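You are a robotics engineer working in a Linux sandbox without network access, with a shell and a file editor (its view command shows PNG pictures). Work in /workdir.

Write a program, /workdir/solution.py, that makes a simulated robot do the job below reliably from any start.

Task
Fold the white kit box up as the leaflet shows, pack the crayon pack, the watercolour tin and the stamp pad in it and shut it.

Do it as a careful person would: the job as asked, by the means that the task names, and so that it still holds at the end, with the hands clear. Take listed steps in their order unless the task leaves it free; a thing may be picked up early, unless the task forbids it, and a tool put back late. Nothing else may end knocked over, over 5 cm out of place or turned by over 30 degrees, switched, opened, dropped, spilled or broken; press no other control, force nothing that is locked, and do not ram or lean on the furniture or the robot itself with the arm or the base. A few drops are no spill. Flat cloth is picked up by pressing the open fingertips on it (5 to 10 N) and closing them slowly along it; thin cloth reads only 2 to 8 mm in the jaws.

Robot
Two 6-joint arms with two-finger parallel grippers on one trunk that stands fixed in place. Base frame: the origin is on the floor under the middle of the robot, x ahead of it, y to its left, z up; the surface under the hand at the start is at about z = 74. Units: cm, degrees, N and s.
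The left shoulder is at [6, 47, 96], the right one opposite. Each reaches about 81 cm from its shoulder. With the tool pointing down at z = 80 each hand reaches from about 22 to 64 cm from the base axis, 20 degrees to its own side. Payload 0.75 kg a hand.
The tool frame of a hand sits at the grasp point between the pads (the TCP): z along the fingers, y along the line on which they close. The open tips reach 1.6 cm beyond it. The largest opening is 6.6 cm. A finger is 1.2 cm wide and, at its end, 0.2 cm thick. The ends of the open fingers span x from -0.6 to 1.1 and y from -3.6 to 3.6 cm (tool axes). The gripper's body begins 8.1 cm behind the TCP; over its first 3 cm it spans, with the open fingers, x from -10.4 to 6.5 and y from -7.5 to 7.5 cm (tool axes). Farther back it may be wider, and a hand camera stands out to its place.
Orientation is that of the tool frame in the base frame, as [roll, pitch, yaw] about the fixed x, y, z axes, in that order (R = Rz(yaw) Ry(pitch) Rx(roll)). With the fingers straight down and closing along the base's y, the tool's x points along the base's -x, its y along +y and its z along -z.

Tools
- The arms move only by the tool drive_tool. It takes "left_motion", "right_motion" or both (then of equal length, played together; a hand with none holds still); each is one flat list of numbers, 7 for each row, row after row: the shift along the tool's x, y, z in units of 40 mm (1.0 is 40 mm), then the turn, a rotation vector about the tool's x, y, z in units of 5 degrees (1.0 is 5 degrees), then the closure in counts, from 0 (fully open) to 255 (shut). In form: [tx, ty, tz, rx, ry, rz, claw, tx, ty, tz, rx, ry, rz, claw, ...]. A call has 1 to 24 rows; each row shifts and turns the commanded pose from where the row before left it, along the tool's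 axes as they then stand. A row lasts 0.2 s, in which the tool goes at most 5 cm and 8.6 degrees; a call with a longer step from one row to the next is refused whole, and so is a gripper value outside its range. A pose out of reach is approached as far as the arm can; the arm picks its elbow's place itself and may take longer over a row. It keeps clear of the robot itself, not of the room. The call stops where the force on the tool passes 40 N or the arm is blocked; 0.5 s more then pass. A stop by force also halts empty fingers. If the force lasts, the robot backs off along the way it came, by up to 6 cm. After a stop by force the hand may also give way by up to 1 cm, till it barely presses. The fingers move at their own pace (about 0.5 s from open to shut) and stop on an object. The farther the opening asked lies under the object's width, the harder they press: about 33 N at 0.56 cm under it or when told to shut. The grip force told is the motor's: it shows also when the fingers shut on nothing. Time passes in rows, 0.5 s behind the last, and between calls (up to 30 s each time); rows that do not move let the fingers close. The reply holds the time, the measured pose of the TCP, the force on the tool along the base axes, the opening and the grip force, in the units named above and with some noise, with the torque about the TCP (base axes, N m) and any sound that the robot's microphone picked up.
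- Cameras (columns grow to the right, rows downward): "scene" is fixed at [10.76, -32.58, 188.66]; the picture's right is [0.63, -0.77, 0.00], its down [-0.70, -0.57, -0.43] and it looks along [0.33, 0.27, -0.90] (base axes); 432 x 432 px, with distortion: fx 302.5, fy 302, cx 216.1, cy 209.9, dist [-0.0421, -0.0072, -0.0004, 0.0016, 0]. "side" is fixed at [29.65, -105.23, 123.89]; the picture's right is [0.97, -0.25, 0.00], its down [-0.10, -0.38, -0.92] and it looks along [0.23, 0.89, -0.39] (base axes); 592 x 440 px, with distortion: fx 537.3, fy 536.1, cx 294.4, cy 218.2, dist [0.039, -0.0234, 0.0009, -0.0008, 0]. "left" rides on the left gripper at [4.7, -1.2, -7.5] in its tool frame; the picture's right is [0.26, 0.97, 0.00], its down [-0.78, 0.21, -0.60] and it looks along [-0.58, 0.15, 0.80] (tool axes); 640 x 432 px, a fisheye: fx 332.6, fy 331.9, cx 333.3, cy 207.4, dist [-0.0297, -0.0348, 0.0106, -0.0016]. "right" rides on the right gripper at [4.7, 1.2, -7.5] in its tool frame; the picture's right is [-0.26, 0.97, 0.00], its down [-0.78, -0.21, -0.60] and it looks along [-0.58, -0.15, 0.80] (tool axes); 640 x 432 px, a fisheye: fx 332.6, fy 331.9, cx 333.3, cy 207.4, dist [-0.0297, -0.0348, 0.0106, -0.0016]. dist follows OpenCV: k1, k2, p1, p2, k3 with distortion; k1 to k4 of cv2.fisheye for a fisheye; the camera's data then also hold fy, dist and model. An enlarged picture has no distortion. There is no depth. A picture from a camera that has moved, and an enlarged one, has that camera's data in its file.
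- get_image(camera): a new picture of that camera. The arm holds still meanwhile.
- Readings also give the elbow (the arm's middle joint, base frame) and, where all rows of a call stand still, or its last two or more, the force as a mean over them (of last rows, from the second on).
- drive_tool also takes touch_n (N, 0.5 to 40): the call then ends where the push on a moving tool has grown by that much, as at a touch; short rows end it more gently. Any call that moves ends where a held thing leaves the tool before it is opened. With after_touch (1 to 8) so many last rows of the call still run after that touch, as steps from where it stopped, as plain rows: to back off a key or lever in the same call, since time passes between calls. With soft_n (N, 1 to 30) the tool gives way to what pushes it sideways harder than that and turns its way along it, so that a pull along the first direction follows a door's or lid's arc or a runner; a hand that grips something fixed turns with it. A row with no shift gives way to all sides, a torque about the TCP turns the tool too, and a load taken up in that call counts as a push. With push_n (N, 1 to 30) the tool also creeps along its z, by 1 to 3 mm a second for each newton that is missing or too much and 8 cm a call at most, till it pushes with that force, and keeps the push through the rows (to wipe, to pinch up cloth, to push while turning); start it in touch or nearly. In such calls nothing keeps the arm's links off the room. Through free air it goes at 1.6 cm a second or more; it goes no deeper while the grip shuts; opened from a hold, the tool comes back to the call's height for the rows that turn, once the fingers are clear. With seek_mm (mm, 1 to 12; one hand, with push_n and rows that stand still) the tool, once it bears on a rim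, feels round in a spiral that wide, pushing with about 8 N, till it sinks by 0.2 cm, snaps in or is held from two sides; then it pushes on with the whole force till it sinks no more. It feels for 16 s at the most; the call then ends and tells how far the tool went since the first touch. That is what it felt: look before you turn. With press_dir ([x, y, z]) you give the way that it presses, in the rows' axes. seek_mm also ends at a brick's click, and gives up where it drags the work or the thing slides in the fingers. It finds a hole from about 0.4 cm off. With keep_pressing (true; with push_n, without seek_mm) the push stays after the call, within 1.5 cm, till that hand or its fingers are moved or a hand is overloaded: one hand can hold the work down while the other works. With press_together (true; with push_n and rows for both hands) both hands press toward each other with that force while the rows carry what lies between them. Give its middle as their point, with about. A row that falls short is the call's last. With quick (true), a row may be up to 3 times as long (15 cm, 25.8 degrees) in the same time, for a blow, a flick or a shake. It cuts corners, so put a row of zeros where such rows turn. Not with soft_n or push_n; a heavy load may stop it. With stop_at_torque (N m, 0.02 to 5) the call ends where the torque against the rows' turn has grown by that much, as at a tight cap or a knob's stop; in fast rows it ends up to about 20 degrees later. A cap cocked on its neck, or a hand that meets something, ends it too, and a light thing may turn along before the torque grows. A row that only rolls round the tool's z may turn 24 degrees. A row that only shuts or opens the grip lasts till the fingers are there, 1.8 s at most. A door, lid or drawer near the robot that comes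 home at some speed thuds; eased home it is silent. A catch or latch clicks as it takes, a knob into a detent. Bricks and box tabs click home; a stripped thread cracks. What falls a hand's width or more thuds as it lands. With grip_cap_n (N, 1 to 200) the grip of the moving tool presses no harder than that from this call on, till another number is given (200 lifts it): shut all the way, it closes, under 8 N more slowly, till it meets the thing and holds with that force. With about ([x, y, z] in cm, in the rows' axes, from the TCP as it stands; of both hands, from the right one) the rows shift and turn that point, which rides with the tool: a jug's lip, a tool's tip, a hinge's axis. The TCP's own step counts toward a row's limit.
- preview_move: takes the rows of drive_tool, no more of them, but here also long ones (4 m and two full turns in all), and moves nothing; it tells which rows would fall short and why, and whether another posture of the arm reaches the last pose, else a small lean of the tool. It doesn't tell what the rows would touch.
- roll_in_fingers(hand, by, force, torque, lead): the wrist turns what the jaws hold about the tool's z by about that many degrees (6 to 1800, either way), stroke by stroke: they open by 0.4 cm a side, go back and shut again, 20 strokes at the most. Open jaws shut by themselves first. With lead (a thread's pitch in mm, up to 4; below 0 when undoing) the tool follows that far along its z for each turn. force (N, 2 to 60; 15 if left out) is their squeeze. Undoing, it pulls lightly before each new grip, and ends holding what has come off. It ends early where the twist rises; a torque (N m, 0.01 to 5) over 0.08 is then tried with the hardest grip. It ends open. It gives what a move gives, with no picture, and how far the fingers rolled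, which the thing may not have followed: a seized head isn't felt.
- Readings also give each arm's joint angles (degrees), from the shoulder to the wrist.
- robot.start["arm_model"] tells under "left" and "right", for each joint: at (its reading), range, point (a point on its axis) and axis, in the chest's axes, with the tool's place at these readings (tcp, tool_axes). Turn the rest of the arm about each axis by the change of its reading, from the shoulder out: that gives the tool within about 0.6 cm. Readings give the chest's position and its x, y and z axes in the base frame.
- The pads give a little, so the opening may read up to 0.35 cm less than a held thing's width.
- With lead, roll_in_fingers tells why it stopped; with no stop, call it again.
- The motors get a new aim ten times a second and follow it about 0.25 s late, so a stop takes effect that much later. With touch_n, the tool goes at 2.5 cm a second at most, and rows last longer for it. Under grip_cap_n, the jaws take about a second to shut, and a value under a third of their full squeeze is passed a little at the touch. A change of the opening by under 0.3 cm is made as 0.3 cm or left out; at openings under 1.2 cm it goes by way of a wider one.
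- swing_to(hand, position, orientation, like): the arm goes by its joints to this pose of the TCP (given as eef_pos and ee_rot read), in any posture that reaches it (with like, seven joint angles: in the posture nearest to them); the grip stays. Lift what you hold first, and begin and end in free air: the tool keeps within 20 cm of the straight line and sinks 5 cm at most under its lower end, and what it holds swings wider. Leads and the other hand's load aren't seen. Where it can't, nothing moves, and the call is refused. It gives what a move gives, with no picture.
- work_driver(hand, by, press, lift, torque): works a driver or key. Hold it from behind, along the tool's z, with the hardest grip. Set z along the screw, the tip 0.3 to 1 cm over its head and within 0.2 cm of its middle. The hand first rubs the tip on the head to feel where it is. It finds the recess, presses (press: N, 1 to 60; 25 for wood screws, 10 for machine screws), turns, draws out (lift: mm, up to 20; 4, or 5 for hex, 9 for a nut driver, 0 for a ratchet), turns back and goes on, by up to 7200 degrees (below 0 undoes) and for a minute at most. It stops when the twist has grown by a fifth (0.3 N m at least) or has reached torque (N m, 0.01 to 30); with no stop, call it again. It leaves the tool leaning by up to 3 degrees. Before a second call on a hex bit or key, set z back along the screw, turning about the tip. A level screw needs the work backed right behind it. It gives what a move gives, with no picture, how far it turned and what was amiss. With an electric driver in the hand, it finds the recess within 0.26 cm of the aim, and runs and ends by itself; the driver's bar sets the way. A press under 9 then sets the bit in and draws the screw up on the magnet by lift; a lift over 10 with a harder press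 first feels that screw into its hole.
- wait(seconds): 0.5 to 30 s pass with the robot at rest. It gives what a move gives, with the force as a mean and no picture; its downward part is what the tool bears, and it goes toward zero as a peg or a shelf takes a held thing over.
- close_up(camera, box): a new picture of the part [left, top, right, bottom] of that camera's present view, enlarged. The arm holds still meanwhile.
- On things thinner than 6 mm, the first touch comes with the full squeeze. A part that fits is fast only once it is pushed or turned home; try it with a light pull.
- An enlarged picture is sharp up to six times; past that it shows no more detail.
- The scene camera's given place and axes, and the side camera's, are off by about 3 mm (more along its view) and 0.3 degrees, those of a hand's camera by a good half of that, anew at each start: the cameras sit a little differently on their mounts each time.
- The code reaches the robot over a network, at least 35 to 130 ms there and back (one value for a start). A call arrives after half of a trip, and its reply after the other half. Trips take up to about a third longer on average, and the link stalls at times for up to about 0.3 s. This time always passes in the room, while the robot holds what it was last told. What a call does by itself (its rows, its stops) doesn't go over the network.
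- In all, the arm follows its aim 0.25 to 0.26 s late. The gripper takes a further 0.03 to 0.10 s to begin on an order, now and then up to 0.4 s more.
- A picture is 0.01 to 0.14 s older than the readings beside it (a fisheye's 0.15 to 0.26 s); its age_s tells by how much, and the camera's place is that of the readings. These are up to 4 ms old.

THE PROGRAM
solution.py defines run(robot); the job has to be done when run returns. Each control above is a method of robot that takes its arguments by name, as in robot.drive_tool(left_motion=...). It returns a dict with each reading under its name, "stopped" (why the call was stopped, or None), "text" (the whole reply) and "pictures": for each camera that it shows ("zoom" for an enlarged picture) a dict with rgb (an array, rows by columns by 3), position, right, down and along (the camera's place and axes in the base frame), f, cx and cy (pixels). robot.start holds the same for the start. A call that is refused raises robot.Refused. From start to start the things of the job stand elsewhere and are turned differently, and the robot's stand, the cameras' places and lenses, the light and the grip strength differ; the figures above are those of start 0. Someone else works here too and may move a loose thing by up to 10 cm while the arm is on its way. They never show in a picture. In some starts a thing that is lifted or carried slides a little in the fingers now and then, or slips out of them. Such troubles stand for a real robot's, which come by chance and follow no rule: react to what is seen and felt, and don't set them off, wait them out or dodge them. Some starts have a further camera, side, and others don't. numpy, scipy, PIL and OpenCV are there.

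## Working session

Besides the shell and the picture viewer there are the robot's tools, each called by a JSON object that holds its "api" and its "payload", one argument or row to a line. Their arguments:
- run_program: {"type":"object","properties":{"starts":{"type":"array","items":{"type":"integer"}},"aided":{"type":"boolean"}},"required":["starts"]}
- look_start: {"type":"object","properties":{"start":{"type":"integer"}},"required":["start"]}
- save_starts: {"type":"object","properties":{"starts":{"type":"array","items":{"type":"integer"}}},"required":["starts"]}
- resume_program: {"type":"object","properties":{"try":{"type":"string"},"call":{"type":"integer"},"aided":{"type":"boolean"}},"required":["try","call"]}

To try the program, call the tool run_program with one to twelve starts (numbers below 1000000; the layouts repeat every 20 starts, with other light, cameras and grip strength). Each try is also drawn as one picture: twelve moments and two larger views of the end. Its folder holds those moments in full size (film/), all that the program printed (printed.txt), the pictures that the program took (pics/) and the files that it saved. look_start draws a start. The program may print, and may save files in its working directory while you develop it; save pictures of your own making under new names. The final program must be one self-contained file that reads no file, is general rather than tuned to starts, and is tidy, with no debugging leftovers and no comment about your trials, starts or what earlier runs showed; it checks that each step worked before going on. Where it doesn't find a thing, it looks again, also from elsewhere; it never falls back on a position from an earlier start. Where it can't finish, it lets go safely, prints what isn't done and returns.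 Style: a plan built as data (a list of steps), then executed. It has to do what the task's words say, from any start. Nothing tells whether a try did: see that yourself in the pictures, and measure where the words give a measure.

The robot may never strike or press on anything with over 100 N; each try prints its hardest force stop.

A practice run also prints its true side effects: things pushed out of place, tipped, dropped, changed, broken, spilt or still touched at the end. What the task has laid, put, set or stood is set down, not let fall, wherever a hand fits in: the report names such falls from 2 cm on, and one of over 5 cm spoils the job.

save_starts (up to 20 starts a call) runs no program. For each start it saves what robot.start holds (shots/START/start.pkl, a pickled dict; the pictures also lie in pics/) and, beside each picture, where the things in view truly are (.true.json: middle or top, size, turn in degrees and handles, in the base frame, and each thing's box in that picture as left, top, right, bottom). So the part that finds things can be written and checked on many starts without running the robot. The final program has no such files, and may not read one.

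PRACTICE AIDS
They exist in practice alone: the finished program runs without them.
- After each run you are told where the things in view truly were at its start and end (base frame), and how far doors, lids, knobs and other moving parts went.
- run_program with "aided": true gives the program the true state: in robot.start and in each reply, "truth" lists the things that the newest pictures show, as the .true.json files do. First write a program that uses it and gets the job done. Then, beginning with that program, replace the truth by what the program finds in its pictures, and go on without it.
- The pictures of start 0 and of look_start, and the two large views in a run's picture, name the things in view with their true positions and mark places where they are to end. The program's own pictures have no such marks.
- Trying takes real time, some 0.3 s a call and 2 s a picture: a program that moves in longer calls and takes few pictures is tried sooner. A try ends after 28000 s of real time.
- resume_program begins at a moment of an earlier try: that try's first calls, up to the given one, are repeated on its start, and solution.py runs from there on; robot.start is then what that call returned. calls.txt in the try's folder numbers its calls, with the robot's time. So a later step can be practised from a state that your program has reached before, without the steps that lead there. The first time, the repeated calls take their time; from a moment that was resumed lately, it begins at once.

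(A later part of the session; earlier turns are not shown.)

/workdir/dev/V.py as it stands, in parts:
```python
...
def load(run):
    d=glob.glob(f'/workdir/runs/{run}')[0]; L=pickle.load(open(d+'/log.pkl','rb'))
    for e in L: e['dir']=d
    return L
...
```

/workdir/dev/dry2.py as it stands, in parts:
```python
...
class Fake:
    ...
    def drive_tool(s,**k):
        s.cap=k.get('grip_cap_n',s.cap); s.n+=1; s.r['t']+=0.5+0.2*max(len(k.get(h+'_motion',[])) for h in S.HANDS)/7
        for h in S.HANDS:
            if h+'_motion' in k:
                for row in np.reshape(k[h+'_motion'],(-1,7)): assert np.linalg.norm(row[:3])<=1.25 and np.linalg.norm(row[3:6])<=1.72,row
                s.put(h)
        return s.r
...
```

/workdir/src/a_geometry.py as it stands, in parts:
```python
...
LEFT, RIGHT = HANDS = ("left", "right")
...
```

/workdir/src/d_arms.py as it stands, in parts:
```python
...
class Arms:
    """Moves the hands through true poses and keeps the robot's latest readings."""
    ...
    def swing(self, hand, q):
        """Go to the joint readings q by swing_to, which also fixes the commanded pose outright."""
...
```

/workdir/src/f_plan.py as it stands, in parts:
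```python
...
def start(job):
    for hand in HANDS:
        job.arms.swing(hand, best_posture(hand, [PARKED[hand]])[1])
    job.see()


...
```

View /workdir/tmp/a.png

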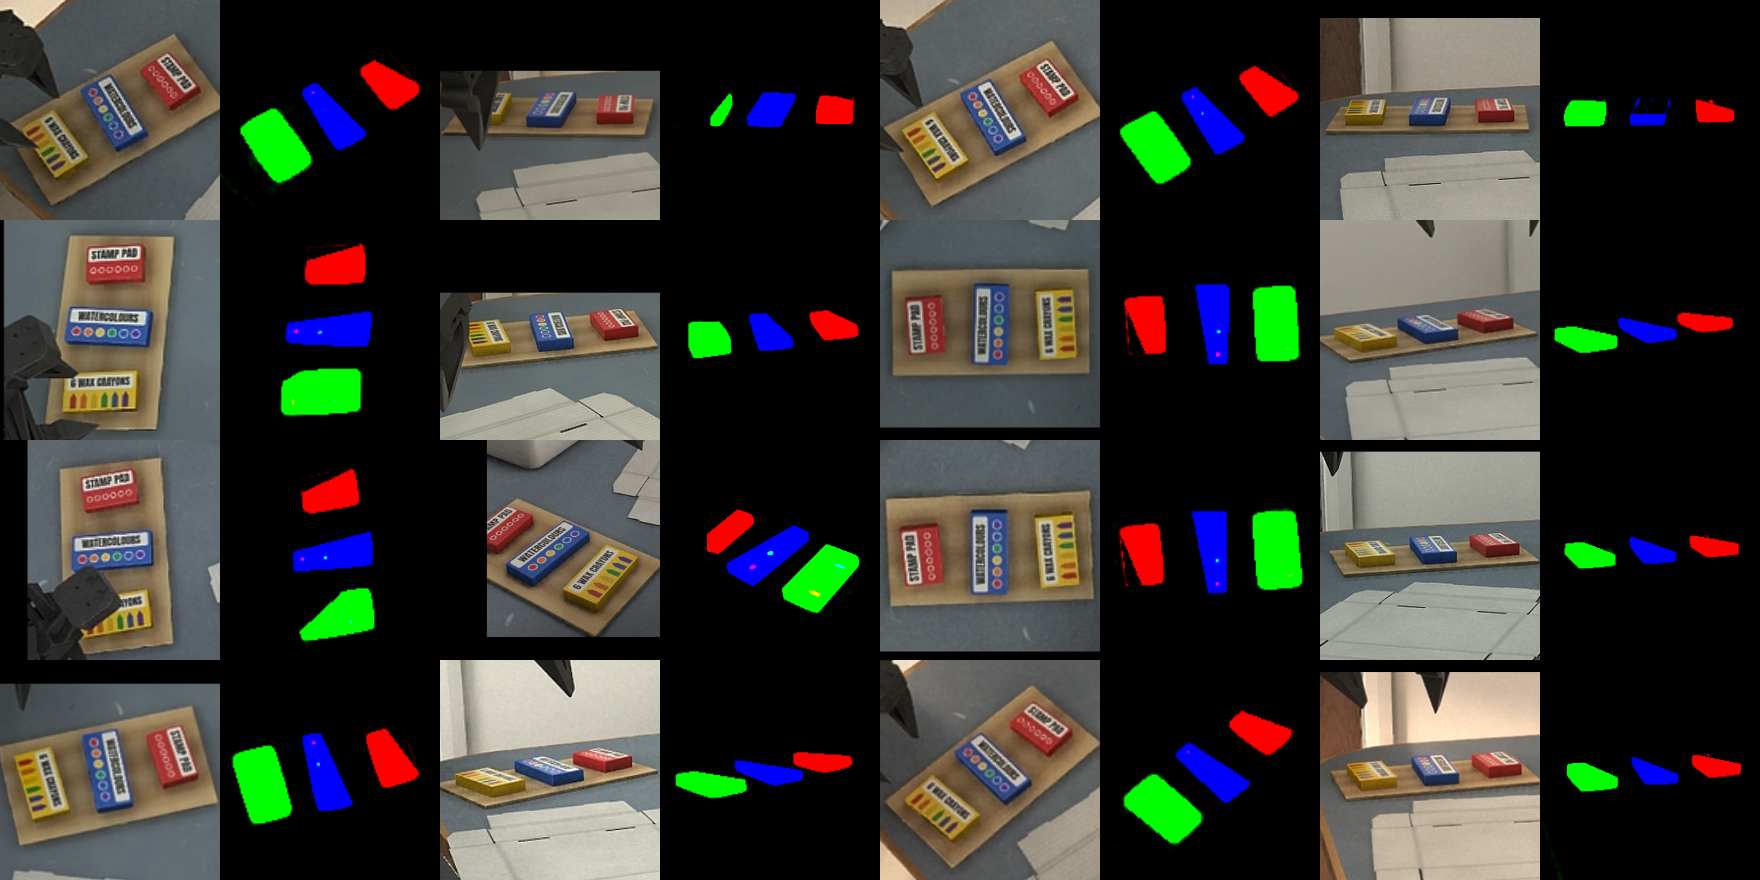

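```bash
cd /workdir; for d in runs/084*; do echo "### $d"; grep -v -e '^\[' -e '^== mark' $d/out.txt | cut -c1-230 | awk '/^== /{h=$0; next} {if(h){print h; h=""} print}' | head -16; done
```

```text
### runs/084_start0
== roll the inner wall over
  [471] TXT heard: click, click
== fold the far wing
  [600] TXT right hand out of reach, approached as far as the arm can: row 5 (row 5: joint 6 at its end (1 is at the shoulder); short by 0.4 cm and 2.0 degrees)
fold the far wing: a pose is out of reach
letting go: a way is beyond the right arm's joints
== flatten the wings
NOT DONE flatten the wings
END [39.8  1.7 74.1] th -4 up [-0.  0.] front=90 top=83 inner=96 back=14 lid=8 flap=63 near=89 NFE=90 NBE=88 NW=73 far=89 FFE=90 FBE=88 FW=62 real 1548
### runs/084_start1
== raise the far side wall
  [158] TXT left hand out of reach, approached as far as the arm can: row 13 (row 13: the arm can't take that pose from this posture; short by 0.4 cm and 1.0 degrees)
raise the far side wall: a pose is out of reach
  [185] TXT left hand out of reach, approached as far as the arm can: row 11 (row 11: the arm can't take that pose from this posture; short by 0.3 cm and 1.0 degrees)
raise the far side wall: a pose is out of reach
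  [257] TXT left hand out of reach, approached as far as the arm can: row 22 (row 22: joint 6 at its end (1 is at the shoulder); short by 0.6 cm and 2.0 degrees)
raise the far side wall: a pose is out of reach
letting go: a way is beyond the right arm's joints
NOT DONE raise the far side wall
END [ 39.2 -12.7  74.1] th 18 up [0. 0.] inner=48 near=77 far=3 real 451
### runs/084_start12
== roll the inner wall over
  [458] TXT right hand out of reach, approached as far as the arm can: row 1 (row 1: the arm can't take that pose from this posture; short by 0.0 cm and 3.0 degrees)
roll the inner wall over: a pose is out of reach
  [460] TXT stopped in row 3 (right hand): the force on the tool passed its limit at 40 N (the readings are from after the stop); the commanded pose is now the measured one
letting go: stopped in row 3 (right hand): the force on the tool passed its limit at 40 N 
  [629] TXT stopped in row 1 (left hand): the force on the tool passed its limit at 52 N (the readings are from after the stop); the commanded pose is now the measured one
roll the inner wall over: stopped in row 1 (left hand): the force on the tool passed its limit at 52 N 
  [780] TXT right hand out of reach, approached as far as the arm can: row 1 (row 1: the arm can't take that pose from this posture; short by 0.0 cm and 3.0 degrees)
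roll the inner wall over: a pose is out of reach
NOT DONE roll the inner wall over
END [38.3 -0.3 74.2] th 15 up [ 0. -0.] front=40 top=22 inner=81 back=24 lid=-3 near=77 NFE=71 NBE=88 far=86 FFE=71 FBE=88 real 1401
### runs/084_start14
== raise the front wall
  [335] TXT stopped in row 1 (right hand): the force on the tool passed its limit at 40 N (the readings are from after the stop); the commanded pose is now the measured one
raise the front wall: stopped in row 1 (right hand): the force on the tool passed its limit at 40 N 
== roll the inner wall over
  [577] TXT stopped in row 1 (left hand): the force on the tool passed its limit at 50 N (the readings are from after the stop); the commanded pose is now the measured one
roll the inner wall over: stopped in row 1 (left hand): the force on the tool passed its limit at 50 N 
  [793] TXT stopped in row 1 (left hand): the force on the tool passed its limit at 51 N (the readings are from after the stop); the commanded pose is now the measured one
roll the inner wall over: stopped in row 1 (left hand): the force on the tool passed its limit at 51 N 
  [983] TXT stopped in row 1 (left hand): the force on the tool passed its limit at 46 N (the readings are from after the stop); the commanded pose is now the measured one
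roll the inner wall over: stopped in row 1 (left hand): the force on the tool passed its limit at 46 N 
NOT DONE roll the inner wall over
END [38.2 -0.  74.1] th 9 up [0. 0.] front=55 top=52 inner=49 back=12 lid=2 near=78 NFE=80 NBE=89 far=92 FFE=80 FBE=88 real 1633
### runs/084_start3
== roll the inner wall over
  [404] TXT stopped in row 2 (right hand): the force on the tool passed its limit at 40 N (the readings are from after the stop); the commanded pose is now the measured one
roll the inner wall over: stopped in row 2 (right hand): the force on the tool passed its limit at 40 N 
  [476] TXT stopped in row 1 (left hand): the force on the tool passed its limit at 40 N (the readings are from after the stop); the commanded pose is now the measured one
roll the inner wall over: stopped in row 1 (left hand): the force on the tool passed its limit at 40 N 
  [598] TXT stopped in row 1 (left hand): the force on the tool passed its limit at 40 N (the readings are from after the stop); the commanded pose is now the measured one
roll the inner wall over: stopped in row 1 (left hand): the force on the tool passed its limit at 40 N 
NOT DONE roll the inner wall over
END [41.4 -6.9 74.1] th -11 up [-0.  0.] front=43 top=3 inner=42 back=27 near=76 NFE=74 NBE=86 far=76 FFE=76 FBE=88 real 1040
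### runs/084_start7
== roll the inner wall over
  [519] TXT heard: click, click
== fold the near wing
fold the near wing: a way is beyond the right arm's joints
fold the near wing: a way is beyond the right arm's joints
fold the near wing: a way is beyond the right arm's joints
NOT DONE fold the near wing
END [41.4 -2.  74.1] th 14 up [-0. -0.] front=90 top=86 inner=94 back=18 lid=34 flap=16 near=89 NFE=90 NBE=86 far=89 FFE=90 FBE=89 real 1208
### runs/084_start8
== roll the inner wall over
  [464] TXT stopped in row 1 (left hand): the force on the tool passed its limit at 40 N (the readings are from after the stop); the commanded pose is now the measured one
roll the inner wall over: stopped in row 1 (left hand): the force on the tool passed its limit at 40 N 
NOT DONE roll the inner wall over
END [38.8 -0.1 74.2] th 16 up [0. 0.] front=56 top=47 inner=60 back=18 near=81 NFE=82 NBE=88 far=89 FFE=82 FBE=88 real 1665
### runs/084_start9
== roll the inner wall over
  [506] TXT right hand out of reach, approached as far as the arm can: row 1 (row 1: the arm can't take that pose from this posture; short by 0.0 cm and 3.0 degrees)
roll the inner wall over: a pose is out of reach
  [610] TXT stopped in row 2 (right hand): the force on the tool passed its limit at 40 N (the readings are from after the stop); the commanded pose is now the measured one
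roll the inner wall over: stopped in row 2 (right hand): the force on the tool passed its limit at 40 N 
  [719] TXT stopped in row 2 (right hand): the force on the tool passed its limit at 40 N (the readings are from after the stop); the commanded pose is now the measured one
roll the inner wall over: stopped in row 2 (right hand): the force on the tool passed its limit at 40 N 
NOT DONE roll the inner wall over
END [37.4 -1.7 74.1] th 7 up [-0.  0.] front=51 top=36 inner=76 back=15 near=90 NFE=81 NBE=88 far=90 FFE=81 FBE=88 real 1251
```

```bash
cd /workdir; awk '/^== raise the far/,/^END/' runs/084_start1/out.txt | cut -c1-200; awk '/^== raise the lid/,/^END/' runs/084_start0/out.txt | cut -c1-200 | head -50; python3 - <<'E'
import pickle
s=pickle.load(open('shots/0/start.pkl','rb'))
print([j['range'] for j in s['arm_model']['left']['joints']] if 'joints' in s['arm_model']['left'] else s['arm_model']['left'])
E
sed -n '158p;185p;257p' runs/084_start1/calls.txt | cut -c1-300
```

```text
== raise the far side wall
[149] 133s approach: [ 40.9 -12.8  74.2] th 9 up [ 0. -0.] 
[157] 138s take: [ 41.8 -13.4  74.7] th 12 up [-3.  0.]  | L [ 6.  15.6  1.2] e[ 0.1 -0.2  0. ] F[-3  3  3] w0.19
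  [158] TXT left hand out of reach, approached as far as the arm can: row 13 (row 13: the arm can't take that pose from this posture; short by 0.4 cm and 1.0 degrees)
raise the far side wall: a pose is out of reach
[169] 158s carry_out: [ 39.7 -15.2  74.2] th 10 up [ 0. -0.] 
[176] 168s approach: [ 39.7 -15.2  74.2] th 10 up [ 0. -0.] 
[184] 172s take: [ 40.4 -15.7  74.8] th 12 up [-3. -0.]  | L [ 6.  15.7  1.1] e[ 0.  -0.2  0. ] F[-5  7  4] w0.19
  [185] TXT left hand out of reach, approached as far as the arm can: row 11 (row 11: the arm can't take that pose from this posture; short by 0.3 cm and 1.0 degrees)
raise the far side wall: a pose is out of reach
[196] 189s carry_out: [ 40.9 -16.5  74.2] th 13 up [-0. -0.] 
[201] 195s approach: [ 40.9 -16.5  74.2] th 13 up [ 0. -0.] 
[210] 200s take: [ 41.9 -16.9  74.6] th 15 up [-2. -0.]  | L [-0.1 15.8  1.1] e[ 0.2 -0.2 -0. ] F[-6  8  5] w0.19
[219] 210s bring: [ 41.2 -13.1  74.2] th 11 up [-0.  0.] 
[226] 219s approach: [ 41.2 -13.1  74.2] th 11 up [-0.  0.] 
[235] 225s take: [ 42.2 -13.6  74.7] th 14 up [-3. -0.]  | L [ 5.8 15.6  1.1] e[ 0.  -0.2 -0. ] F[-3  5  4] w0.19
[240] 230s raise_side: [ 32.9 -13.8  86.5] th 11 up [66.  1.]  | L [ 6.1 15.1  1.9] e[ 0.1 -0.   0. ] F[ 3 -2  0] w0.19
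[246] 239s approach: [ 32.8 -13.7  86.4] th 12 up [66.  1.]  | L [ 6.1 15.1  1.9] e[-0.1  0.1 -0. ] F[3 0 0] w0.19
[254] 244s take: [ 32.8 -13.7  86.4] th 12 up [66.  1.] front=-6 inner=48 back=5 far=3 | L [ 6.1 15.2  1.2] e[-0.2  0.1 -0. ] F[2 1 1] w0.19 | R [11. -1. -0.] e[-0.  -0.  -0.1] F[  5   4 -11] w0.19
  [257] TXT left hand out of reach, approached as far as the arm can: row 22 (row 22: joint 6 at its end (1 is at the shoulder); short by 0.6 cm and 2.0 degrees)
raise the far side wall: a pose is out of reach
letting go: a way is beyond the right arm's joints
[267] 272s carry_out: [ 39.2 -12.7  74.1] th 18 up [0. 0.] front=0 back=-0
NOT DONE raise the far side wall
END [ 39.2 -12.7  74.1] th 18 up [0. 0.] inner=48 near=77 far=3 real 451
== raise the lid
[501] 517s approach: [38.1 -0.2 74.1] th 15 up [ 0. -0.] 
[509] 521s take: [36.9 -0.4 75. ] th 17 up [2. 4.] lid=2 flap=34 | R [ -1.9 -29.4   7.8] e[-0.   0.1  0.2] F[ 7 -1  0] w0.2
[515] 527s approach: [39.9  1.1 74.3] th 5 up [-0.  1.]  | R [ -1.9 -29.3   7.9] e[-0.   0.1 -0.2] F[4 1 0] w0.2
[523] 531s raise_lid: [40.   0.6 76.2] th 5 up [ 0. 14.] lid=22 flap=30 | L [ -0.1 -10.7   1.8] e[-0.1 -0.3  0. ] F[ 10 -15  19] w0.0 | R [ -1.9 -26.6  12.5] e[-0.   0.1 -0.3] F[ 2  0 -1] w0.18
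[529] 539s raise_lid: [40.   0.7 76.2] th 5 up [ 0. 15.] lid=86 flap=6 | L [ -0.2 -10.7   1.8] e[-0.2 -0.2 -0. ] F[ 4 -3 19] w0.0 | R [-2.3 -9.8 18.4] e[-0.5  0.3 -0.4] F[-11  -6   0] w0.2
[537] 549s raise_lid: [39.2  1.  76.2] th 5 up [-0. 14.] lid=30 flap=8 | R [ -1.7 -25.8  14.1] e[ 0.1 -0.2 -0.1] F[1 0 1] w0.18
[544] 553s carry_out: [40.6 -1.9 74.1] th 14 up [-0. -0.] flap=15
== mark 9 call 544 t 553
== fold the near wing
[550] 564s approach: [40.6 -1.9 74.1] th 14 up [-0. -0.] 
[558] 568s take: [40.9 -1.6 74.7] th 13 up [-2.  2.] lid=34 NW=5 | R [-11.  -20.4   9.4] e[0.4 0.2 0.5] F[0 0 1] w0.18
[564] 578s fold_lid_edge: [40.5 -4.3 80.7] th 14 up [ 0. 35.] lid=22 NW=115 | R [ -7.6 -20.1   9.6] e[ 0.4 -0.   0.1] F[-5  4  4] w0.18
[571] 584s carry_out: [40.8 -0.5 74.1] th 10 up [-0. -0.] lid=29 NW=65 | R [-11.  -22.9  13. ] e[-0. -0.  0.] F[ 5  3 -3] w2.48
== mark 10 call 571 t 584
== fold the flap
[577] 591s approach: [40.8 -0.5 74.1] th 10 up [-0. -0.] 
[585] 596s take: [39.9 -0.4 74.7] th 13 up [2. 2.] flap=18 | R [ -2.  -25.2  14. ] e[ 0.   0.1 -0.3] F[1 0 3] w0.18
[591] 603s fold_lid_edge: [41.9 -0.7 79.7] th 1 up [ 1. 30.] lid=19 flap=113 | R [ -2.3 -24.5  11. ] e[ 0.1  0.  -0. ] F[-4 -3  4] w0.18
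[598] 609s carry_out: [42.2 -1.8 74.1] th -25 up [0. 0.] back=21 lid=29 flap=58 | R [ -2.2 -23.5  15.3] e[ 0.1  0.1 -0.1] F[ 0  0 -5] w2.48
== mark 11 call 598 t 609
== fold the far wing
  [600] TXT right hand out of reach, approached as far as the arm can: row 5 (row 5: joint 6 at its end (1 is at the shoulder); short by 0.4 cm and 2.0 degrees)
fold the far wing: a pose is out of reach
letting go: a way is beyond the right arm's joints
[607] 627s carry_out: [42.2 -1.8 74.1] th -25 up [-0. -0.] back=18
[613] 637s approach: [42.2 -1.8 74.2] th -25 up [0. 0.] 
[621] 642s take: [41.7 -1.8 74.8] th -23 up [2. 3.] back=16 lid=32 FW=10 | R [ 11.3 -17.7   7.3] e[-0.1  0.1  0.1] F[-1 -1  0] w0.2
[628] 653s fold_lid_edge: [40.9 -0.3 79.6] th -23 up [ 2. 29.] lid=16 FW=109 | R [  8.9 -18.5   7.1] e[0.1 0.3 0.2] F[1 2 2] w0.18
[635] 660s carry_out: [40.5  0.8 74.1] th -10 up [ 0. -0.] lid=28 FW=62 | R [ 11.1 -19.7  10.6] e[-0.  -0.1 -0. ] F[-1  0 -4] w2.48
== mark 12 call 635 t 660
== flatten the wings
[640] 665s approach: [40.5  0.8 74.1] th -10 up [-0. -0.]  | R [ 11.3 -19.7  10.9] e[ 0.1 -0.1  0.2] F[ 2  1 -4] w2.48
[650] 677s approach: [40.5  0.5 76.2] th -10 up [ 0. 15.]  | L [  0.  -11.1   1.9] e[-0.  -0.2  0. ] F[ 9 -6 17] w0.0
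[662] 696s flatten_wings: [39.8  1.3 76.2] th -2 up [ 0. 15.] lid=6 flap=64 NW=73 | L [ -0.1 -11.2   1.9] e[ 0.5  0.3 -0.1] F[ 6  1 19] w0.0
[669] 709s approach: [39.8  1.3 76.2] th -2 up [ 0. 15.]  | L [ -0.1 -11.2   1.9] e[ 0.5  0.3 -0.2] F[ 4  3 18] w0.0
[681] 729s flatten_wings: [39.8  1.3 76.2] th -2 up [-0. 15.]  | L [ -0.1 -11.2   1.9] e[ 0.5  0.3 -0.2] F[ 4  2 18] w0.0
[690] 742s carry_out: [39.8  1.6 74.1] th -2 up [-0.  0.] lid=8
[695] 746s approach: [39.8  1.6 74.1] th -2 up [-0. -0.] 
[704] 753s approach: [39.8  1.3 76.3] th -3 up [-0. 15.]  | L [ -0.  -11.1   1.8] e[-0.  -0.1 -0. ] F[ 8 -7 18] w0.0
[716] 774s flatten_wings: [39.8  1.3 76.3] th -3 up [-0. 15.] lid=5 | L [ -0.  -11.    1.8] e[-0.1 -0.1  0. ] F[ 8 -5 17] w0.0
[722] 781s approach: [39.8  1.3 76.3] th -3 up [-0. 15.]  | L [ -0.  -11.    1.8] e[-0.1 -0.  -0. ] F[ 5 -3 17] w0.0
[734] 800s flatten_wings: [39.7  1.4 76.3] th -3 up [-0. 15.]  | L [ -0.1 -11.    1.8] e[-0.1 -0.  -0.1] F[ 5 -2 18] w0.0
[743] 813s carry_out: [39.8  1.7 74.1] th -2 up [-0.  0.] lid=8
[748] 818s approach: [39.7  1.7 74.1] th -3 up [0. 0.] 
[757] 825s approach: [39.8  1.4 76.2] th -3 up [-0. 15.]  | L [ -0.1 -11.2   1.8] e[-0.  -0.3  0. ] F[ 11 -10  18] w0.0
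[769] 844s flatten_wings: [39.7  1.4 76.2] th -3 up [-0. 15.] lid=5 | L [ -0.1 -11.1   1.8] e[-0.1 -0.2  0. ] F[ 6 -5 17] w0.0
[775] 852s approach: [39.7  1.4 76.2] th -3 up [-0. 15.]  | L [ -0.1 -11.1   1.8] e[-0.1 -0.2  0. ] F[ 6 -3 17] w0.0
[787] 872s flatten_wings: [39.7  1.4 76.2] th -3 up [-0. 15.]  | L [ -0.1 -11.1   1.8] e[-0.1 -0.2  0. ] F[ 4 -3 17] w0.0
[796] 884s carry_out: [39.8  1.7 74.1] th -4 up [-0.  0.] lid=8
{'at': [23.82, -13.27, 0.0, 104.8, -0.04, 89.1, 23.7], 'range': [[-175.0, 175.0], [-104.0, 70.0], [0.0, 0.0], [2.0, 178.0], [-175.0, 175.0], [-105.0, 126.0], [-175.0, 175.0]], 'point': [[6.0, 47.0, -4.8], [6.0, 47.0, 0.0], [6.0, 47.0, 0.0], [5.0, 47.44, 30.57], [23.29, 39.37, 30.03], [32.43, 35.33, 29.77], [32.33, 35.38, 19.29]], 'axis': [[0.0, 0.0, -1.0], [0.4039, 0.9148, 0.0], [0.0, 0.0, 0.0], [0.4039, 0.9148, 0.0], [-0.9145, 0.4037, 0.0266], [0.4039, 0.9148, 0.0007], [0.0096, -0.005, 0.9999]], 'slides': [False, False, False, False, False, False, False], 'tcp': [32.25, 35.43, 9.8], 'tool_axes': [[-1.0, 0.0013, 0.0089], [0.0013, 1.0, 0.005], [-0.0088, 0.005, -0.9999]]}
158 141.6 s drive_tool
185 175.3 s drive_tool
257 252.1 s drive_tool
```

```bash
cd /workdir; python3 - <<'E'
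import pickle,glob,numpy as np
np.set_printoptions(suppress=True,linewidth=200,precision=0)
for s,ns in (('14',(325,345)),('3',(385,410)),('12',(445,470)),('9',(495,512)),('1',(150,260)),('0',(590,610))):
    L=pickle.load(open(f'runs/084_start{s}/log.pkl','rb')); print('start',s)
    for e in L:
        if ns[0]<=e['n']<=ns[1]: print('  ',e['n'],e['caller'],e['joints']['left'],e['joints']['right'],np.array(e['readings']['right_force']))
E
grep -B3 -A2 -n 'right hand' runs/084_start14/out.txt | cut -c1-220 | head -12;  grep -B3 -n 'right hand' runs/084_start3/out.txt | cut -c1-250 | head -12
```

```text
start 14
   331 approach [ 34.  32. 118.  92.  26. -37.] [ 51.  32.  91.  15.  35. 148.] [-6. -8.  1.]
start 3
   389 roll_over [  35.   42.  102.  107.   42. -139.] [  65.   49.   61.   -6.   66. -127.] [-6. -9. 20.]
   396 roll_over [  35.   42.  102.  107.   42. -139.] [  65.   50.   59.   -7.   65. -127.] [-11. -19.  22.]
   403 roll_over [  36.   42.  102.  108.   42. -140.] [  65.   50.   59.   -7.   65. -127.] [-10. -22.  28.]
start 12
   450 roll_over [  36.   42.  102.  108.   42. -141.] [  67.   53.   59.   -6.   62. -125.] [ 2. 10.  8.]
   457 roll_over [  36.   42.  103.  108.   42. -141.] [  67.   53.   58.   -6.   62. -126.] [-4. -1.  5.]
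start 9
   498 roll_over [  36.   44.  100.  103.   45. -136.] [  67.   54.   57.   -7.   63. -121.] [-2.  3.  4.]
   505 roll_over [  36.   44.  100.  103.   45. -136.] [  67.   54.   57.   -7.   63. -122.] [-1.  4.  5.]
start 1
   157 take [  39.   45.   89. -112.  -28.  170.] [  8. -37. 138.  25.  60. -56.] [-2. -0.  1.]
   169 carry_out [ 25. -23. 135.  28.  44. -54.] [  8. -37. 138.  25.  60. -56.] [-1. -0. -0.]
   176 approach [  39.   35.   99. -111.  -29.  171.] [  8. -37. 138.  25.  60. -56.] [-1. -0.  2.]
   184 take [  42.   46.   88. -111.  -26.  173.] [  8. -37. 138.  25.  60. -56.] [-1.  0. -1.]
   196 carry_out [ 25. -23. 135.  27.  45. -53.] [  8. -37. 138.  25.  60. -56.] [-0.  0.  0.]
   201 approach [38. 43. 86. 61. 52.  1.] [  8. -37. 138.  25.  60. -56.] [-0.  0.  1.]
   210 take [43. 52. 79. 62. 48.  3.] [  8. -37. 138.  25.  60. -56.] [-0. -0. -1.]
   219 bring [ 25. -23. 135.  27.  44. -53.] [  8. -37. 138.  25.  60. -56.] [ 0. -0.  0.]
   226 approach [  36.   34.  101. -111.  -29.  170.] [  8. -37. 138.  25.  60. -56.] [-0. -1. -0.]
   235 take [  40.   45.   91. -108.  -26.  168.] [  8. -37. 138.  25.  60. -56.] [-1.  1. -0.]
   240 raise_side [  78.   20.  120. -118.   49.  155.] [  8. -37. 138.  25.  60. -56.] [-0.  1. -1.]
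   246 approach [  78.   20.  120. -118.   49.  155.] [ 32.  32.  52.  26. 110. 118.] [-12.  -9.  -6.]
   254 take [  78.   20.  120. -118.   49.  155.] [ 35.  29.  69.  25.  96. 116.] [10.  7.  0.]
start 0
   591 fold_lid_edge [ 25. -22. 136.  27.  44. -53.] [ 40.  37.  95. -22.  68.  55.] [-4. -5.  2.]
   598 carry_out [ 25. -22. 136.  27.  44. -53.] [ 46.  11. 107.  -2.  72.  76.] [ 0. -0. -5.]
   607 carry_out [ 25. -22. 136.  27.  44. -53.] [  8. -37. 138.  25.  60. -56.] [ 0. -1.  2.]
55-[315] 346s approach: [36.4 -3.9 74.2] th -26 up [0. 1.] 
56-[324] 351s take: [36.1 -3.5 74.2] th -27 up [-0. -0.] inner=51 | L [ 4.2 15.1  1.8] e[-0.  -0.1  0.1] F[12 -1  0] w0.19
57-[331] 362s approach: [36.8 -2.6 74.4] th 10 up [1. 0.] inner=49 back=8 | L [ 4.7 15.5  1.2] e[-0.2 -0.1 -0.1] F[ 0 -2 -1] w0.17
58:  [335] TXT stopped in row 1 (right hand): the force on the tool passed its limit at 40 N (the readings are from after the stop); the commanded pose is now the measured one
59:raise the front wall: stopped in row 1 (right hand): the force on the tool passed its limit at 40 N 
60-[349] 386s carry_out: [37.1 -2.8 74.1] th 8 up [-1.  0.] inner=45
61-[354] 392s approach: [37.1 -2.8 74.1] th 8 up [0. 0.] back=11
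68-[389] 419s roll_over: [39.1 -2.1 74.1] th 14 up [-0.  0.] inner=78 far=78 | L [5.3 4.8 5.6] e[-0.1 -0.2 -0.1] F[ 0 -2 17] w0.0 | R [-5.3  7.2  5.7] e[0.  0.1 1.3] F[-8 -7 20] w5.58
69-[396] 423s roll_over: [39.2 -1.5 74.1] th 13 up [-0.  0.] inner=80 | L [4.9 4.3 5.5] e[-0.1 -0.1 -0.1] F[-2  2 17] w0.0 | R [-5.3  7.1  5.7] e[0.4 0.5 2.3] F[-15 -16  22] w5.12
70-[403] 426s roll_over: [39.2 -1.2 74.1] th 12 up [0. 0.]  | L [4.8 4.  5.4] e[-0.1 -0.2 -0. ] F[ 0 -2 16] w0.0 | R [-5.3  6.8  5.7] e[0.6 0.5 2.9] F[-15 -19  28] w4.39
71:  [404] TXT stopped in row 2 (right hand): the force on the tool passed its limit at 40 N (the readings are from after the stop); the commanded pose is now the measured one
72:roll the inner wall over: stopped in row 2 (right hand): the force on the tool passed its limit at 40 N 
```

```bash
cd /workdir; cat src/a_geometry.py src/b_box.py src/d_arms.py > solution.py; cat >> solution.py <<'E'

def run(robot):
    import sys; np.set_printoptions(suppress=True, precision=2, linewidth=200)
    arms = Arms(robot)
    def show(tag, r):
        arms.readings = r
        print(tag, np.array(r['right_joint angles']), r['right_eef_pos'], [l for l in r['text'].split('\n') if 'reach' in l or 'short' in l])
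    for q, row in (([30, 0, 100, 10, 60, 165], [0, 0, 0, 0, 0, 1.6, 0]), ([30, 0, 60, 0, 116, 0], [0, 0, 0, 0, 1.6, 0, 0])):
        arms.swing(RIGHT, np.array(q, float)); show('start', arms.readings)
        show('three', robot.drive_tool(right_motion=row * 3))
        show('again', robot.drive_tool(right_motion=row))
        show('zero ', robot.drive_tool(right_motion=[0] * 7))
        show('back ', robot.drive_tool(right_motion=[-x for x in row]))
        show('back ', robot.drive_tool(right_motion=[-x for x in row]))
E
```

```text
(no output)
```

{"api": "run_program", "payload": {
  "starts": [0],
  "aided": true
}}

```text
start 0: the program ran to its end; ended at 13 s after 12 calls; force stops 0; side effects: none; picture: runs/085_start0/film.png
truly, at the start (base frame, cm): white kit box middle [45.8, -2.5, 74.1], turned -174.0 degrees; crayon pack middle [33.3, 37.1, 75.4], turned -103.0 degrees; white kit box inside top [45.8, -2.6, 74.3], turned -174.0 degrees; watercolour tin middle [42.1, 34.5, 75.4], turned -108.0 degrees; stamp pad middle [50.9, 32.0, 75.5], turned -102.0 degrees; white kit box right side middle [33.8, -3.7, 74.1], turned to 0.0 degrees (shut 90.0, open 0.0); white kit box right front ear middle [32.7, 7.1, 74.1], turned to -0.0 degrees (shut 90.0, open 0.0); white kit box right back ear middle [34.8, -14.4, 74.1], turned to 0.0 degrees (shut 90.0, open 0.0); white kit box front wall middle [44.7, 8.3, 74.1], turned to -0.0 degrees (shut 90.0, open 0.0); white kit box wall top middle [44.4, 11.3, 74.1], turned to -0.0 degrees (shut 90.0, open 0.0); white kit box inner wall middle [44.1, 14.2, 74.1], turned to -0.0 degrees (shut 90.0, open 0.0); white kit box back wall middle [46.8, -13.2, 74.1], turned to -0.0 degrees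 (shut 90.0, open 0.0); goods board middle [42.1, 34.5, 74.3], turned -106.0 degrees; white kit box right lid wing middle [36.9, -24.9, 74.1], turned to 0.0 degrees (shut 90.0, open 0.0); white kit box left side middle [57.8, -1.3, 74.1], turned to 0.0 degrees (shut 90.0, open 0.0); white kit box left front ear middle [56.7, 9.4, 74.1], turned to -0.0 degrees (shut 90.0, open 0.0)
truly, at the end (base frame, cm): white kit box middle [45.8, -2.5, 74.1], turned -174.0 degrees; crayon pack middle [33.3, 37.1, 75.4], turned -103.0 degrees; white kit box inside top [45.8, -2.6, 74.3], turned -174.0 degrees; watercolour tin middle [42.1, 34.5, 75.4], turned -108.0 degrees; stamp pad middle [50.9, 32.0, 75.5], turned -102.0 degrees; goods board middle [42.1, 34.5, 74.3], turned -106.0 degrees; white kit box inner wall middle [44.1, 14.2, 74.1], turned to -0.0 degrees (shut 90.0, open 0.0); white kit box wall top middle [44.4, 11.3, 74.1], turned to -0.0 degrees (shut 90.0, open 0.0); white kit box right front ear middle [32.7, 7.1, 74.1], turned to -0.0 degrees (shut 90.0, open 0.0); white kit box front wall middle [44.7, 8.3, 74.1], turned to -0.0 degrees (shut 90.0, open 0.0)
truly, parts that move: white kit box right side turns from 90 (shut) to 0 (open) degrees: 0 at the start, 0 to 0 on the way, 0 at the end; white kit box right front ear turns from 90 (shut) to 0 (open) degrees: -0 at the start, -0 to -0 on the way, -0 at the end; white kit box right back ear turns from 90 (shut) to 0 (open) degrees: 0 at the start, 0 to 0 on the way, 0 at the end; white kit box front wall turns from 90 (shut) to 0 (open) degrees: -0 at the start, -0 to -0 on the way, -0 at the end; white kit box wall top turns from 90 (shut) to 0 (open) degrees: -0 at the start, -0 to -0 on the way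, -0 at the end; white kit box inner wall turns from 90 (shut) to 0 (open) degrees: -0 at the start, -0 to -0 on the way, -0 at the end; white kit box back wall turns from 90 (shut) to 0 (open) degrees: -0 at the start, -0 to -0 on the way, -0 at the end; white kit box right lid wing turns from 90 (shut) to 0 (open) degrees: 0 at the start, 0 to 0 on the way, 0 at the end
start [ 30.2   2.1   0.   99.8   9.8  60.3 164.9] [41.34, -23.06, 100.75] []
three [ 29.4   2.    0.  100.1  10.9  60.1 174.9] [41.4, -23.27, 100.76] ['right hand out of reach, approached as far as the arm can: row 2 (row 2: joint 6 at its end (1 is at the shoulder); short by 0.3 cm and 5.0 degrees)']
again [ 29.    2.    0.  100.2  11.5  60.1 175.1] [41.47, -23.4, 100.74] ['right hand out of reach, approached as far as the arm can: row 1 (row 1: joint 6 at its end (1 is at the shoulder); short by 0.2 cm and 7.0 degrees)']
zero  [ 29.    2.    0.  100.2  11.5  60.1 175.1] [41.46, -23.42, 100.74] []
back  [ 29.    2.    0.  100.4  11.4  59.9 168. ] [41.48, -23.46, 100.69] []
back  [ 29.    1.9   0.  100.4  11.6  59.8 159.6] [41.48, -23.42, 100.71] []
start [ 29.8   1.7   0.   60.6   0.2 115.9   0.1] [35.48, -30.02, 119.78] []
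three [ 29.9   6.3   0.   52.7   0.  125.4   0. ] [34.93, -30.35, 120.69] ['right hand out of reach, approached as far as the arm can: row 2 (row 2: joint 5 at its end (1 is at the shoulder); short by 0.0 cm and 8.0 degrees)']
again [ 29.9   6.4   0.   52.7   0.  125.4   0. ] [34.97, -30.33, 120.65] ['right hand out of reach, approached as far as the arm can: row 1 (row 1: joint 5 at its end (1 is at the shoulder); short by 0.1 cm and 8.0 degrees)']
zero  [ 29.9   6.4   0.   52.7   0.  125.4   0. ] [34.98, -30.32, 120.64] []
back  [ 29.9   1.9   0.   60.    0.  116.4   0. ] [35.48, -30.05, 119.92] []
back  [ 30.1  -4.2   0.   67.8  -0.1 106.9   0. ] [35.38, -30.02, 120.0] []
```

```bash
cd /workdir; python3 - <<'E'
import pickle,glob,numpy as np
np.set_printoptions(suppress=True,linewidth=200,precision=1)
for d in sorted(glob.glob('runs/084*'))+glob.glob('runs/083*'):
    L=pickle.load(open(d+'/log.pkl','rb')); print(d,end=': ')
    for g in ('crayon pack','watercolour tin','stamp pad','goods board'):
        last=None
        for e in L:
            t=e['truth'].get(g)
            if t and 'centre' in t:
                c=np.array(t['centre'])
                if last is not None and np.linalg.norm(c-last)>.5: print(g,e['n'],c-last,end='; ')
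                last=c
    print([ (e['n'],e['true'][0].round(1)) for e in L[:3]])
E
ls runs/084_start3; head -c 600 runs/084_start3/*.json 2>/dev/null | head -20
```

```text
runs/084_start0: [(6, array([45.8, -2.5, 74.1])), (11, array([45.8, -2.5, 74.1])), (20, array([45.9, -2.6, 74.2]))]
runs/084_start1: [(6, array([45.2, -5.1, 74.1])), (11, array([45.2, -5.1, 74.1])), (20, array([45.2, -5.1, 74.2]))]
runs/084_start12: [(6, array([37.9, -1.3, 74.1])), (11, array([37.9, -1.3, 74.1])), (20, array([37.9, -1.4, 74.2]))]
runs/084_start14: [(6, array([44.5,  0.6, 74.1])), (11, array([44.5,  0.6, 74.1])), (20, array([44.5,  0.5, 74.2]))]
runs/084_start3: [(6, array([42.9, -4.2, 74.1])), (11, array([42.9, -4.2, 74.1])), (20, array([43. , -4.2, 74.2]))]
runs/084_start7: [(6, array([43.8, -3.2, 74.1])), (11, array([43.8, -3.2, 74.1])), (20, array([43.8, -3.2, 74.2]))]
runs/084_start8: [(6, array([39.3, -1.2, 74.1])), (11, array([39.3, -1.2, 74.1])), (20, array([39.3, -1.2, 74.2]))]
runs/084_start9: [(6, array([44.3, -3.9, 74.1])), (12, array([44.3, -3.9, 74.1])), (21, array([44.3, -3.9, 74.2]))]
runs/083_start4: crayon pack 737 [ -2.2 -39.3   7.8]; crayon pack 746 [ 0.  -0.1 -8.1]; watercolour tin 714 [ -4.3 -37.8   7.6]; watercolour tin 723 [ 0.2 -0.3 -7.9]; stamp pad 760 [-16.7 -35.3   7.7]; stamp pad 769 [ 0.1 -0.2 -6.3]; [(702, array([38.3, -4.9, 74.1])), (707, array([38.3, -4.9, 74.1])), (714, array([38.3, -4.9, 74.1]))]
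calls.txt
film
film.png
log.pkl
marks.pkl
out.txt
pics
printed.txt
solution.py
v0003_scene.png
v0004_side.png
v0005_left.png
v0006_right.png
v0008_scene.png
v0009_side.png
v0010_left.png
v0011_right.png
v0017_scene.png
v0018_side.png
v0019_left.png
v0020_right.png
v0026_scene.png
v0027_side.png
v0028_left.png
v0029_right.png
v0031_scene.png
v0032_side.png
v0033_left.png
v0034_right.png
v0036_scene.png
v0037_side.png
v0038_left.png
v0039_right.png
v0041_scene.png
v0042_side.png
v0043_left.png
v0044_right.png
v0053_scene.png
v0054_side.png
v0055_left.png
v0056_right.png
v0062_scene.png
v0063_side.png
v0064_left.png
v0065_right.png
v0067_scene.png
v0068_side.png
v0069_left.png
v0070_right.png
v0075_scene.png
v0076_side.png
v0077_left.png
v0078_right.png
v0080_scene.png
v0081_side.png
v0082_left.png
v0083_right.png
v0086_scene.png
v0087_side.png
v0088_left.png
v0089_right.png
v0094_scene.png
v0095_side.png
v0096_left.png
v0097_right.png
v0102_scene.png
v0103_side.png
v0104_left.png
v0105_right.png
v0107_scene.png
v0108_side.png
v0109_left.png
v0110_right.png
v0118_scene.png
v0119_side.png
v0120_left.png
v0121_right.png
v0123_scene.png
v0124_side.png
v0125_left.png
v0126_right.png
v0132_scene.png
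v0133_side.png
v0134_left.png
v0135_right.png
v0137_scene.png
v0138_side.png
v0139_left.png
v0140_right.png
v0143_scene.png
v0144_side.png
v0145_left.png
v0146_right.png
v0151_scene.png
v0152_side.png
v0153_left.png
v0154_right.png
v0160_scene.png
v0161_side.png
v0162_left.png
v0163_right.png
v0165_scene.png
v0166_side.png
v0167_left.png
v0168_right.png
v0177_scene.png
v0178_side.png
v0179_left.png
v0180_right.png
v0184_scene.png
v0185_side.png
v0186_left.png
v0187_right.png
v0193_scene.png
v0194_side.png
v0195_left.png
v0196_right.png
v0209_scene.png
v0210_side.png
v0211_left.png
v0212_right.png
v0216_scene.png
v0217_side.png
v0218_left.png
v0219_right.png
v0225_scene.png
v0226_side.png
v0227_left.png
v0228_right.png
v0241_scene.png
v0242_side.png
v0243_left.png
v0244_right.png
v0246_scene.png
v0247_side.png
v0248_left.png
v0249_right.png
v0254_scene.png
v0255_side.png
v0256_left.png
v0257_right.png
v0261_scene.png
v0262_side.png
v0263_left.png
v0264_right.png
v0269_scene.png
v0270_side.png
v0271_left.png
v0272_right.png
v0275_scene.png
v0276_side.png
v0277_left.png
v0278_right.png
v0287_scene.png
v0288_side.png
v0289_left.png
v0290_right.png
v0292_scene.png
v0293_side.png
v0294_left.png
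v0295_right.png
v0301_scene.png
v0302_side.png
v0303_left.png
v0304_right.png
v0308_scene.png
v0309_side.png
v0310_left.png
v0311_right.png
v0316_scene.png
v0317_side.png
v0318_left.png
v0319_right.png
v0327_scene.png
v0328_side.png
v0329_left.png
v0330_right.png
v0333_scene.png
v0334_side.png
v0335_left.png
v0336_right.png
v0339_scene.png
v0340_side.png
v0341_left.png
v0342_right.png
v0344_scene.png
v0345_side.png
v0346_left.png
v0347_right.png
v0349_scene.png
v0350_side.png
v0351_left.png
v0352_right.png
v0354_scene.png
v0355_side.png
v0356_left.png
v0357_right.png
v0360_scene.png
v0361_side.png
v0362_left.png
v0363_right.png
v0366_scene.png
v0367_side.png
v0368_left.png
v0369_right.png
v0371_scene.png
v0372_side.png
v0373_left.png
v0374_right.png
v0378_scene.png
v0379_side.png
v0380_left.png
v0381_right.png
v0386_scene.png
v0387_side.png
v0388_left.png
v0389_right.png
v0393_scene.png
v0394_side.png
v0395_left.png
v0396_right.png
v0400_scene.png
v0401_side.png
v0402_left.png
v0403_right.png
v0414_scene.png
v0415_side.png
v0416_left.png
v0417_right.png
v0419_scene.png
v0420_side.png
v0421_left.png
v0422_right.png
v0425_scene.png
v0426_side.png
v0427_left.png
v0428_right.png
v0430_scene.png
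v0431_side.png
v0432_left.png
v0433_right.png
v0435_scene.png
v0436_side.png
v0437_left.png
v0438_right.png
v0440_scene.png
v0441_side.png
v0442_left.png
v0443_right.png
v0446_scene.png
v0447_side.png
v0448_left.png
v0449_right.png
v0452_scene.png
v0453_side.png
v0454_left.png
v0455_right.png
v0457_scene.png
v0458_side.png
v0459_left.png
v0460_right.png
v0463_scene.png
v0464_side.png
v0465_left.png
v0466_right.png
v0471_scene.png
v0472_side.png
v0473_left.png
v0474_right.png
v0486_scene.png
v0487_side.png
v0488_left.png
v0489_right.png
v0492_scene.png
v0493_side.png
v0494_left.png
v0495_right.png
v0501_scene.png
v0502_side.png
v0503_left.png
v0504_right.png
v0511_scene.png
v0512_side.png
v0513_left.png
v0514_right.png
v0517_scene.png
v0518_side.png
v0519_left.png
v0520_right.png
v0526_scene.png
v0527_side.png
v0528_left.png
v0529_right.png
v0536_scene.png
v0537_side.png
v0538_left.png
v0539_right.png
v0541_scene.png
v0542_side.png
v0543_left.png
v0544_right.png
v0547_scene.png
v0548_side.png
v0549_left.png
v0550_right.png
v0552_scene.png
v0553_side.png
v0554_left.png
v0555_right.png
v0557_scene.png
v0558_side.png
v0559_left.png
v0560_right.png
v0562_scene.png
v0563_side.png
v0564_left.png
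v0565_right.png
v0568_scene.png
v0569_side.png
v0570_left.png
v0571_right.png
v0574_scene.png
v0575_side.png
v0576_left.png
v0577_right.png
v0579_scene.png
v0580_side.png
v0581_left.png
v0582_right.png
v0585_scene.png
v0586_side.png
v0587_left.png
v0588_right.png
v0593_scene.png
v0594_side.png
v0595_left.png
v0596_right.png
v0608_scene.png
v0609_side.png
v0610_left.png
v0611_right.png
```

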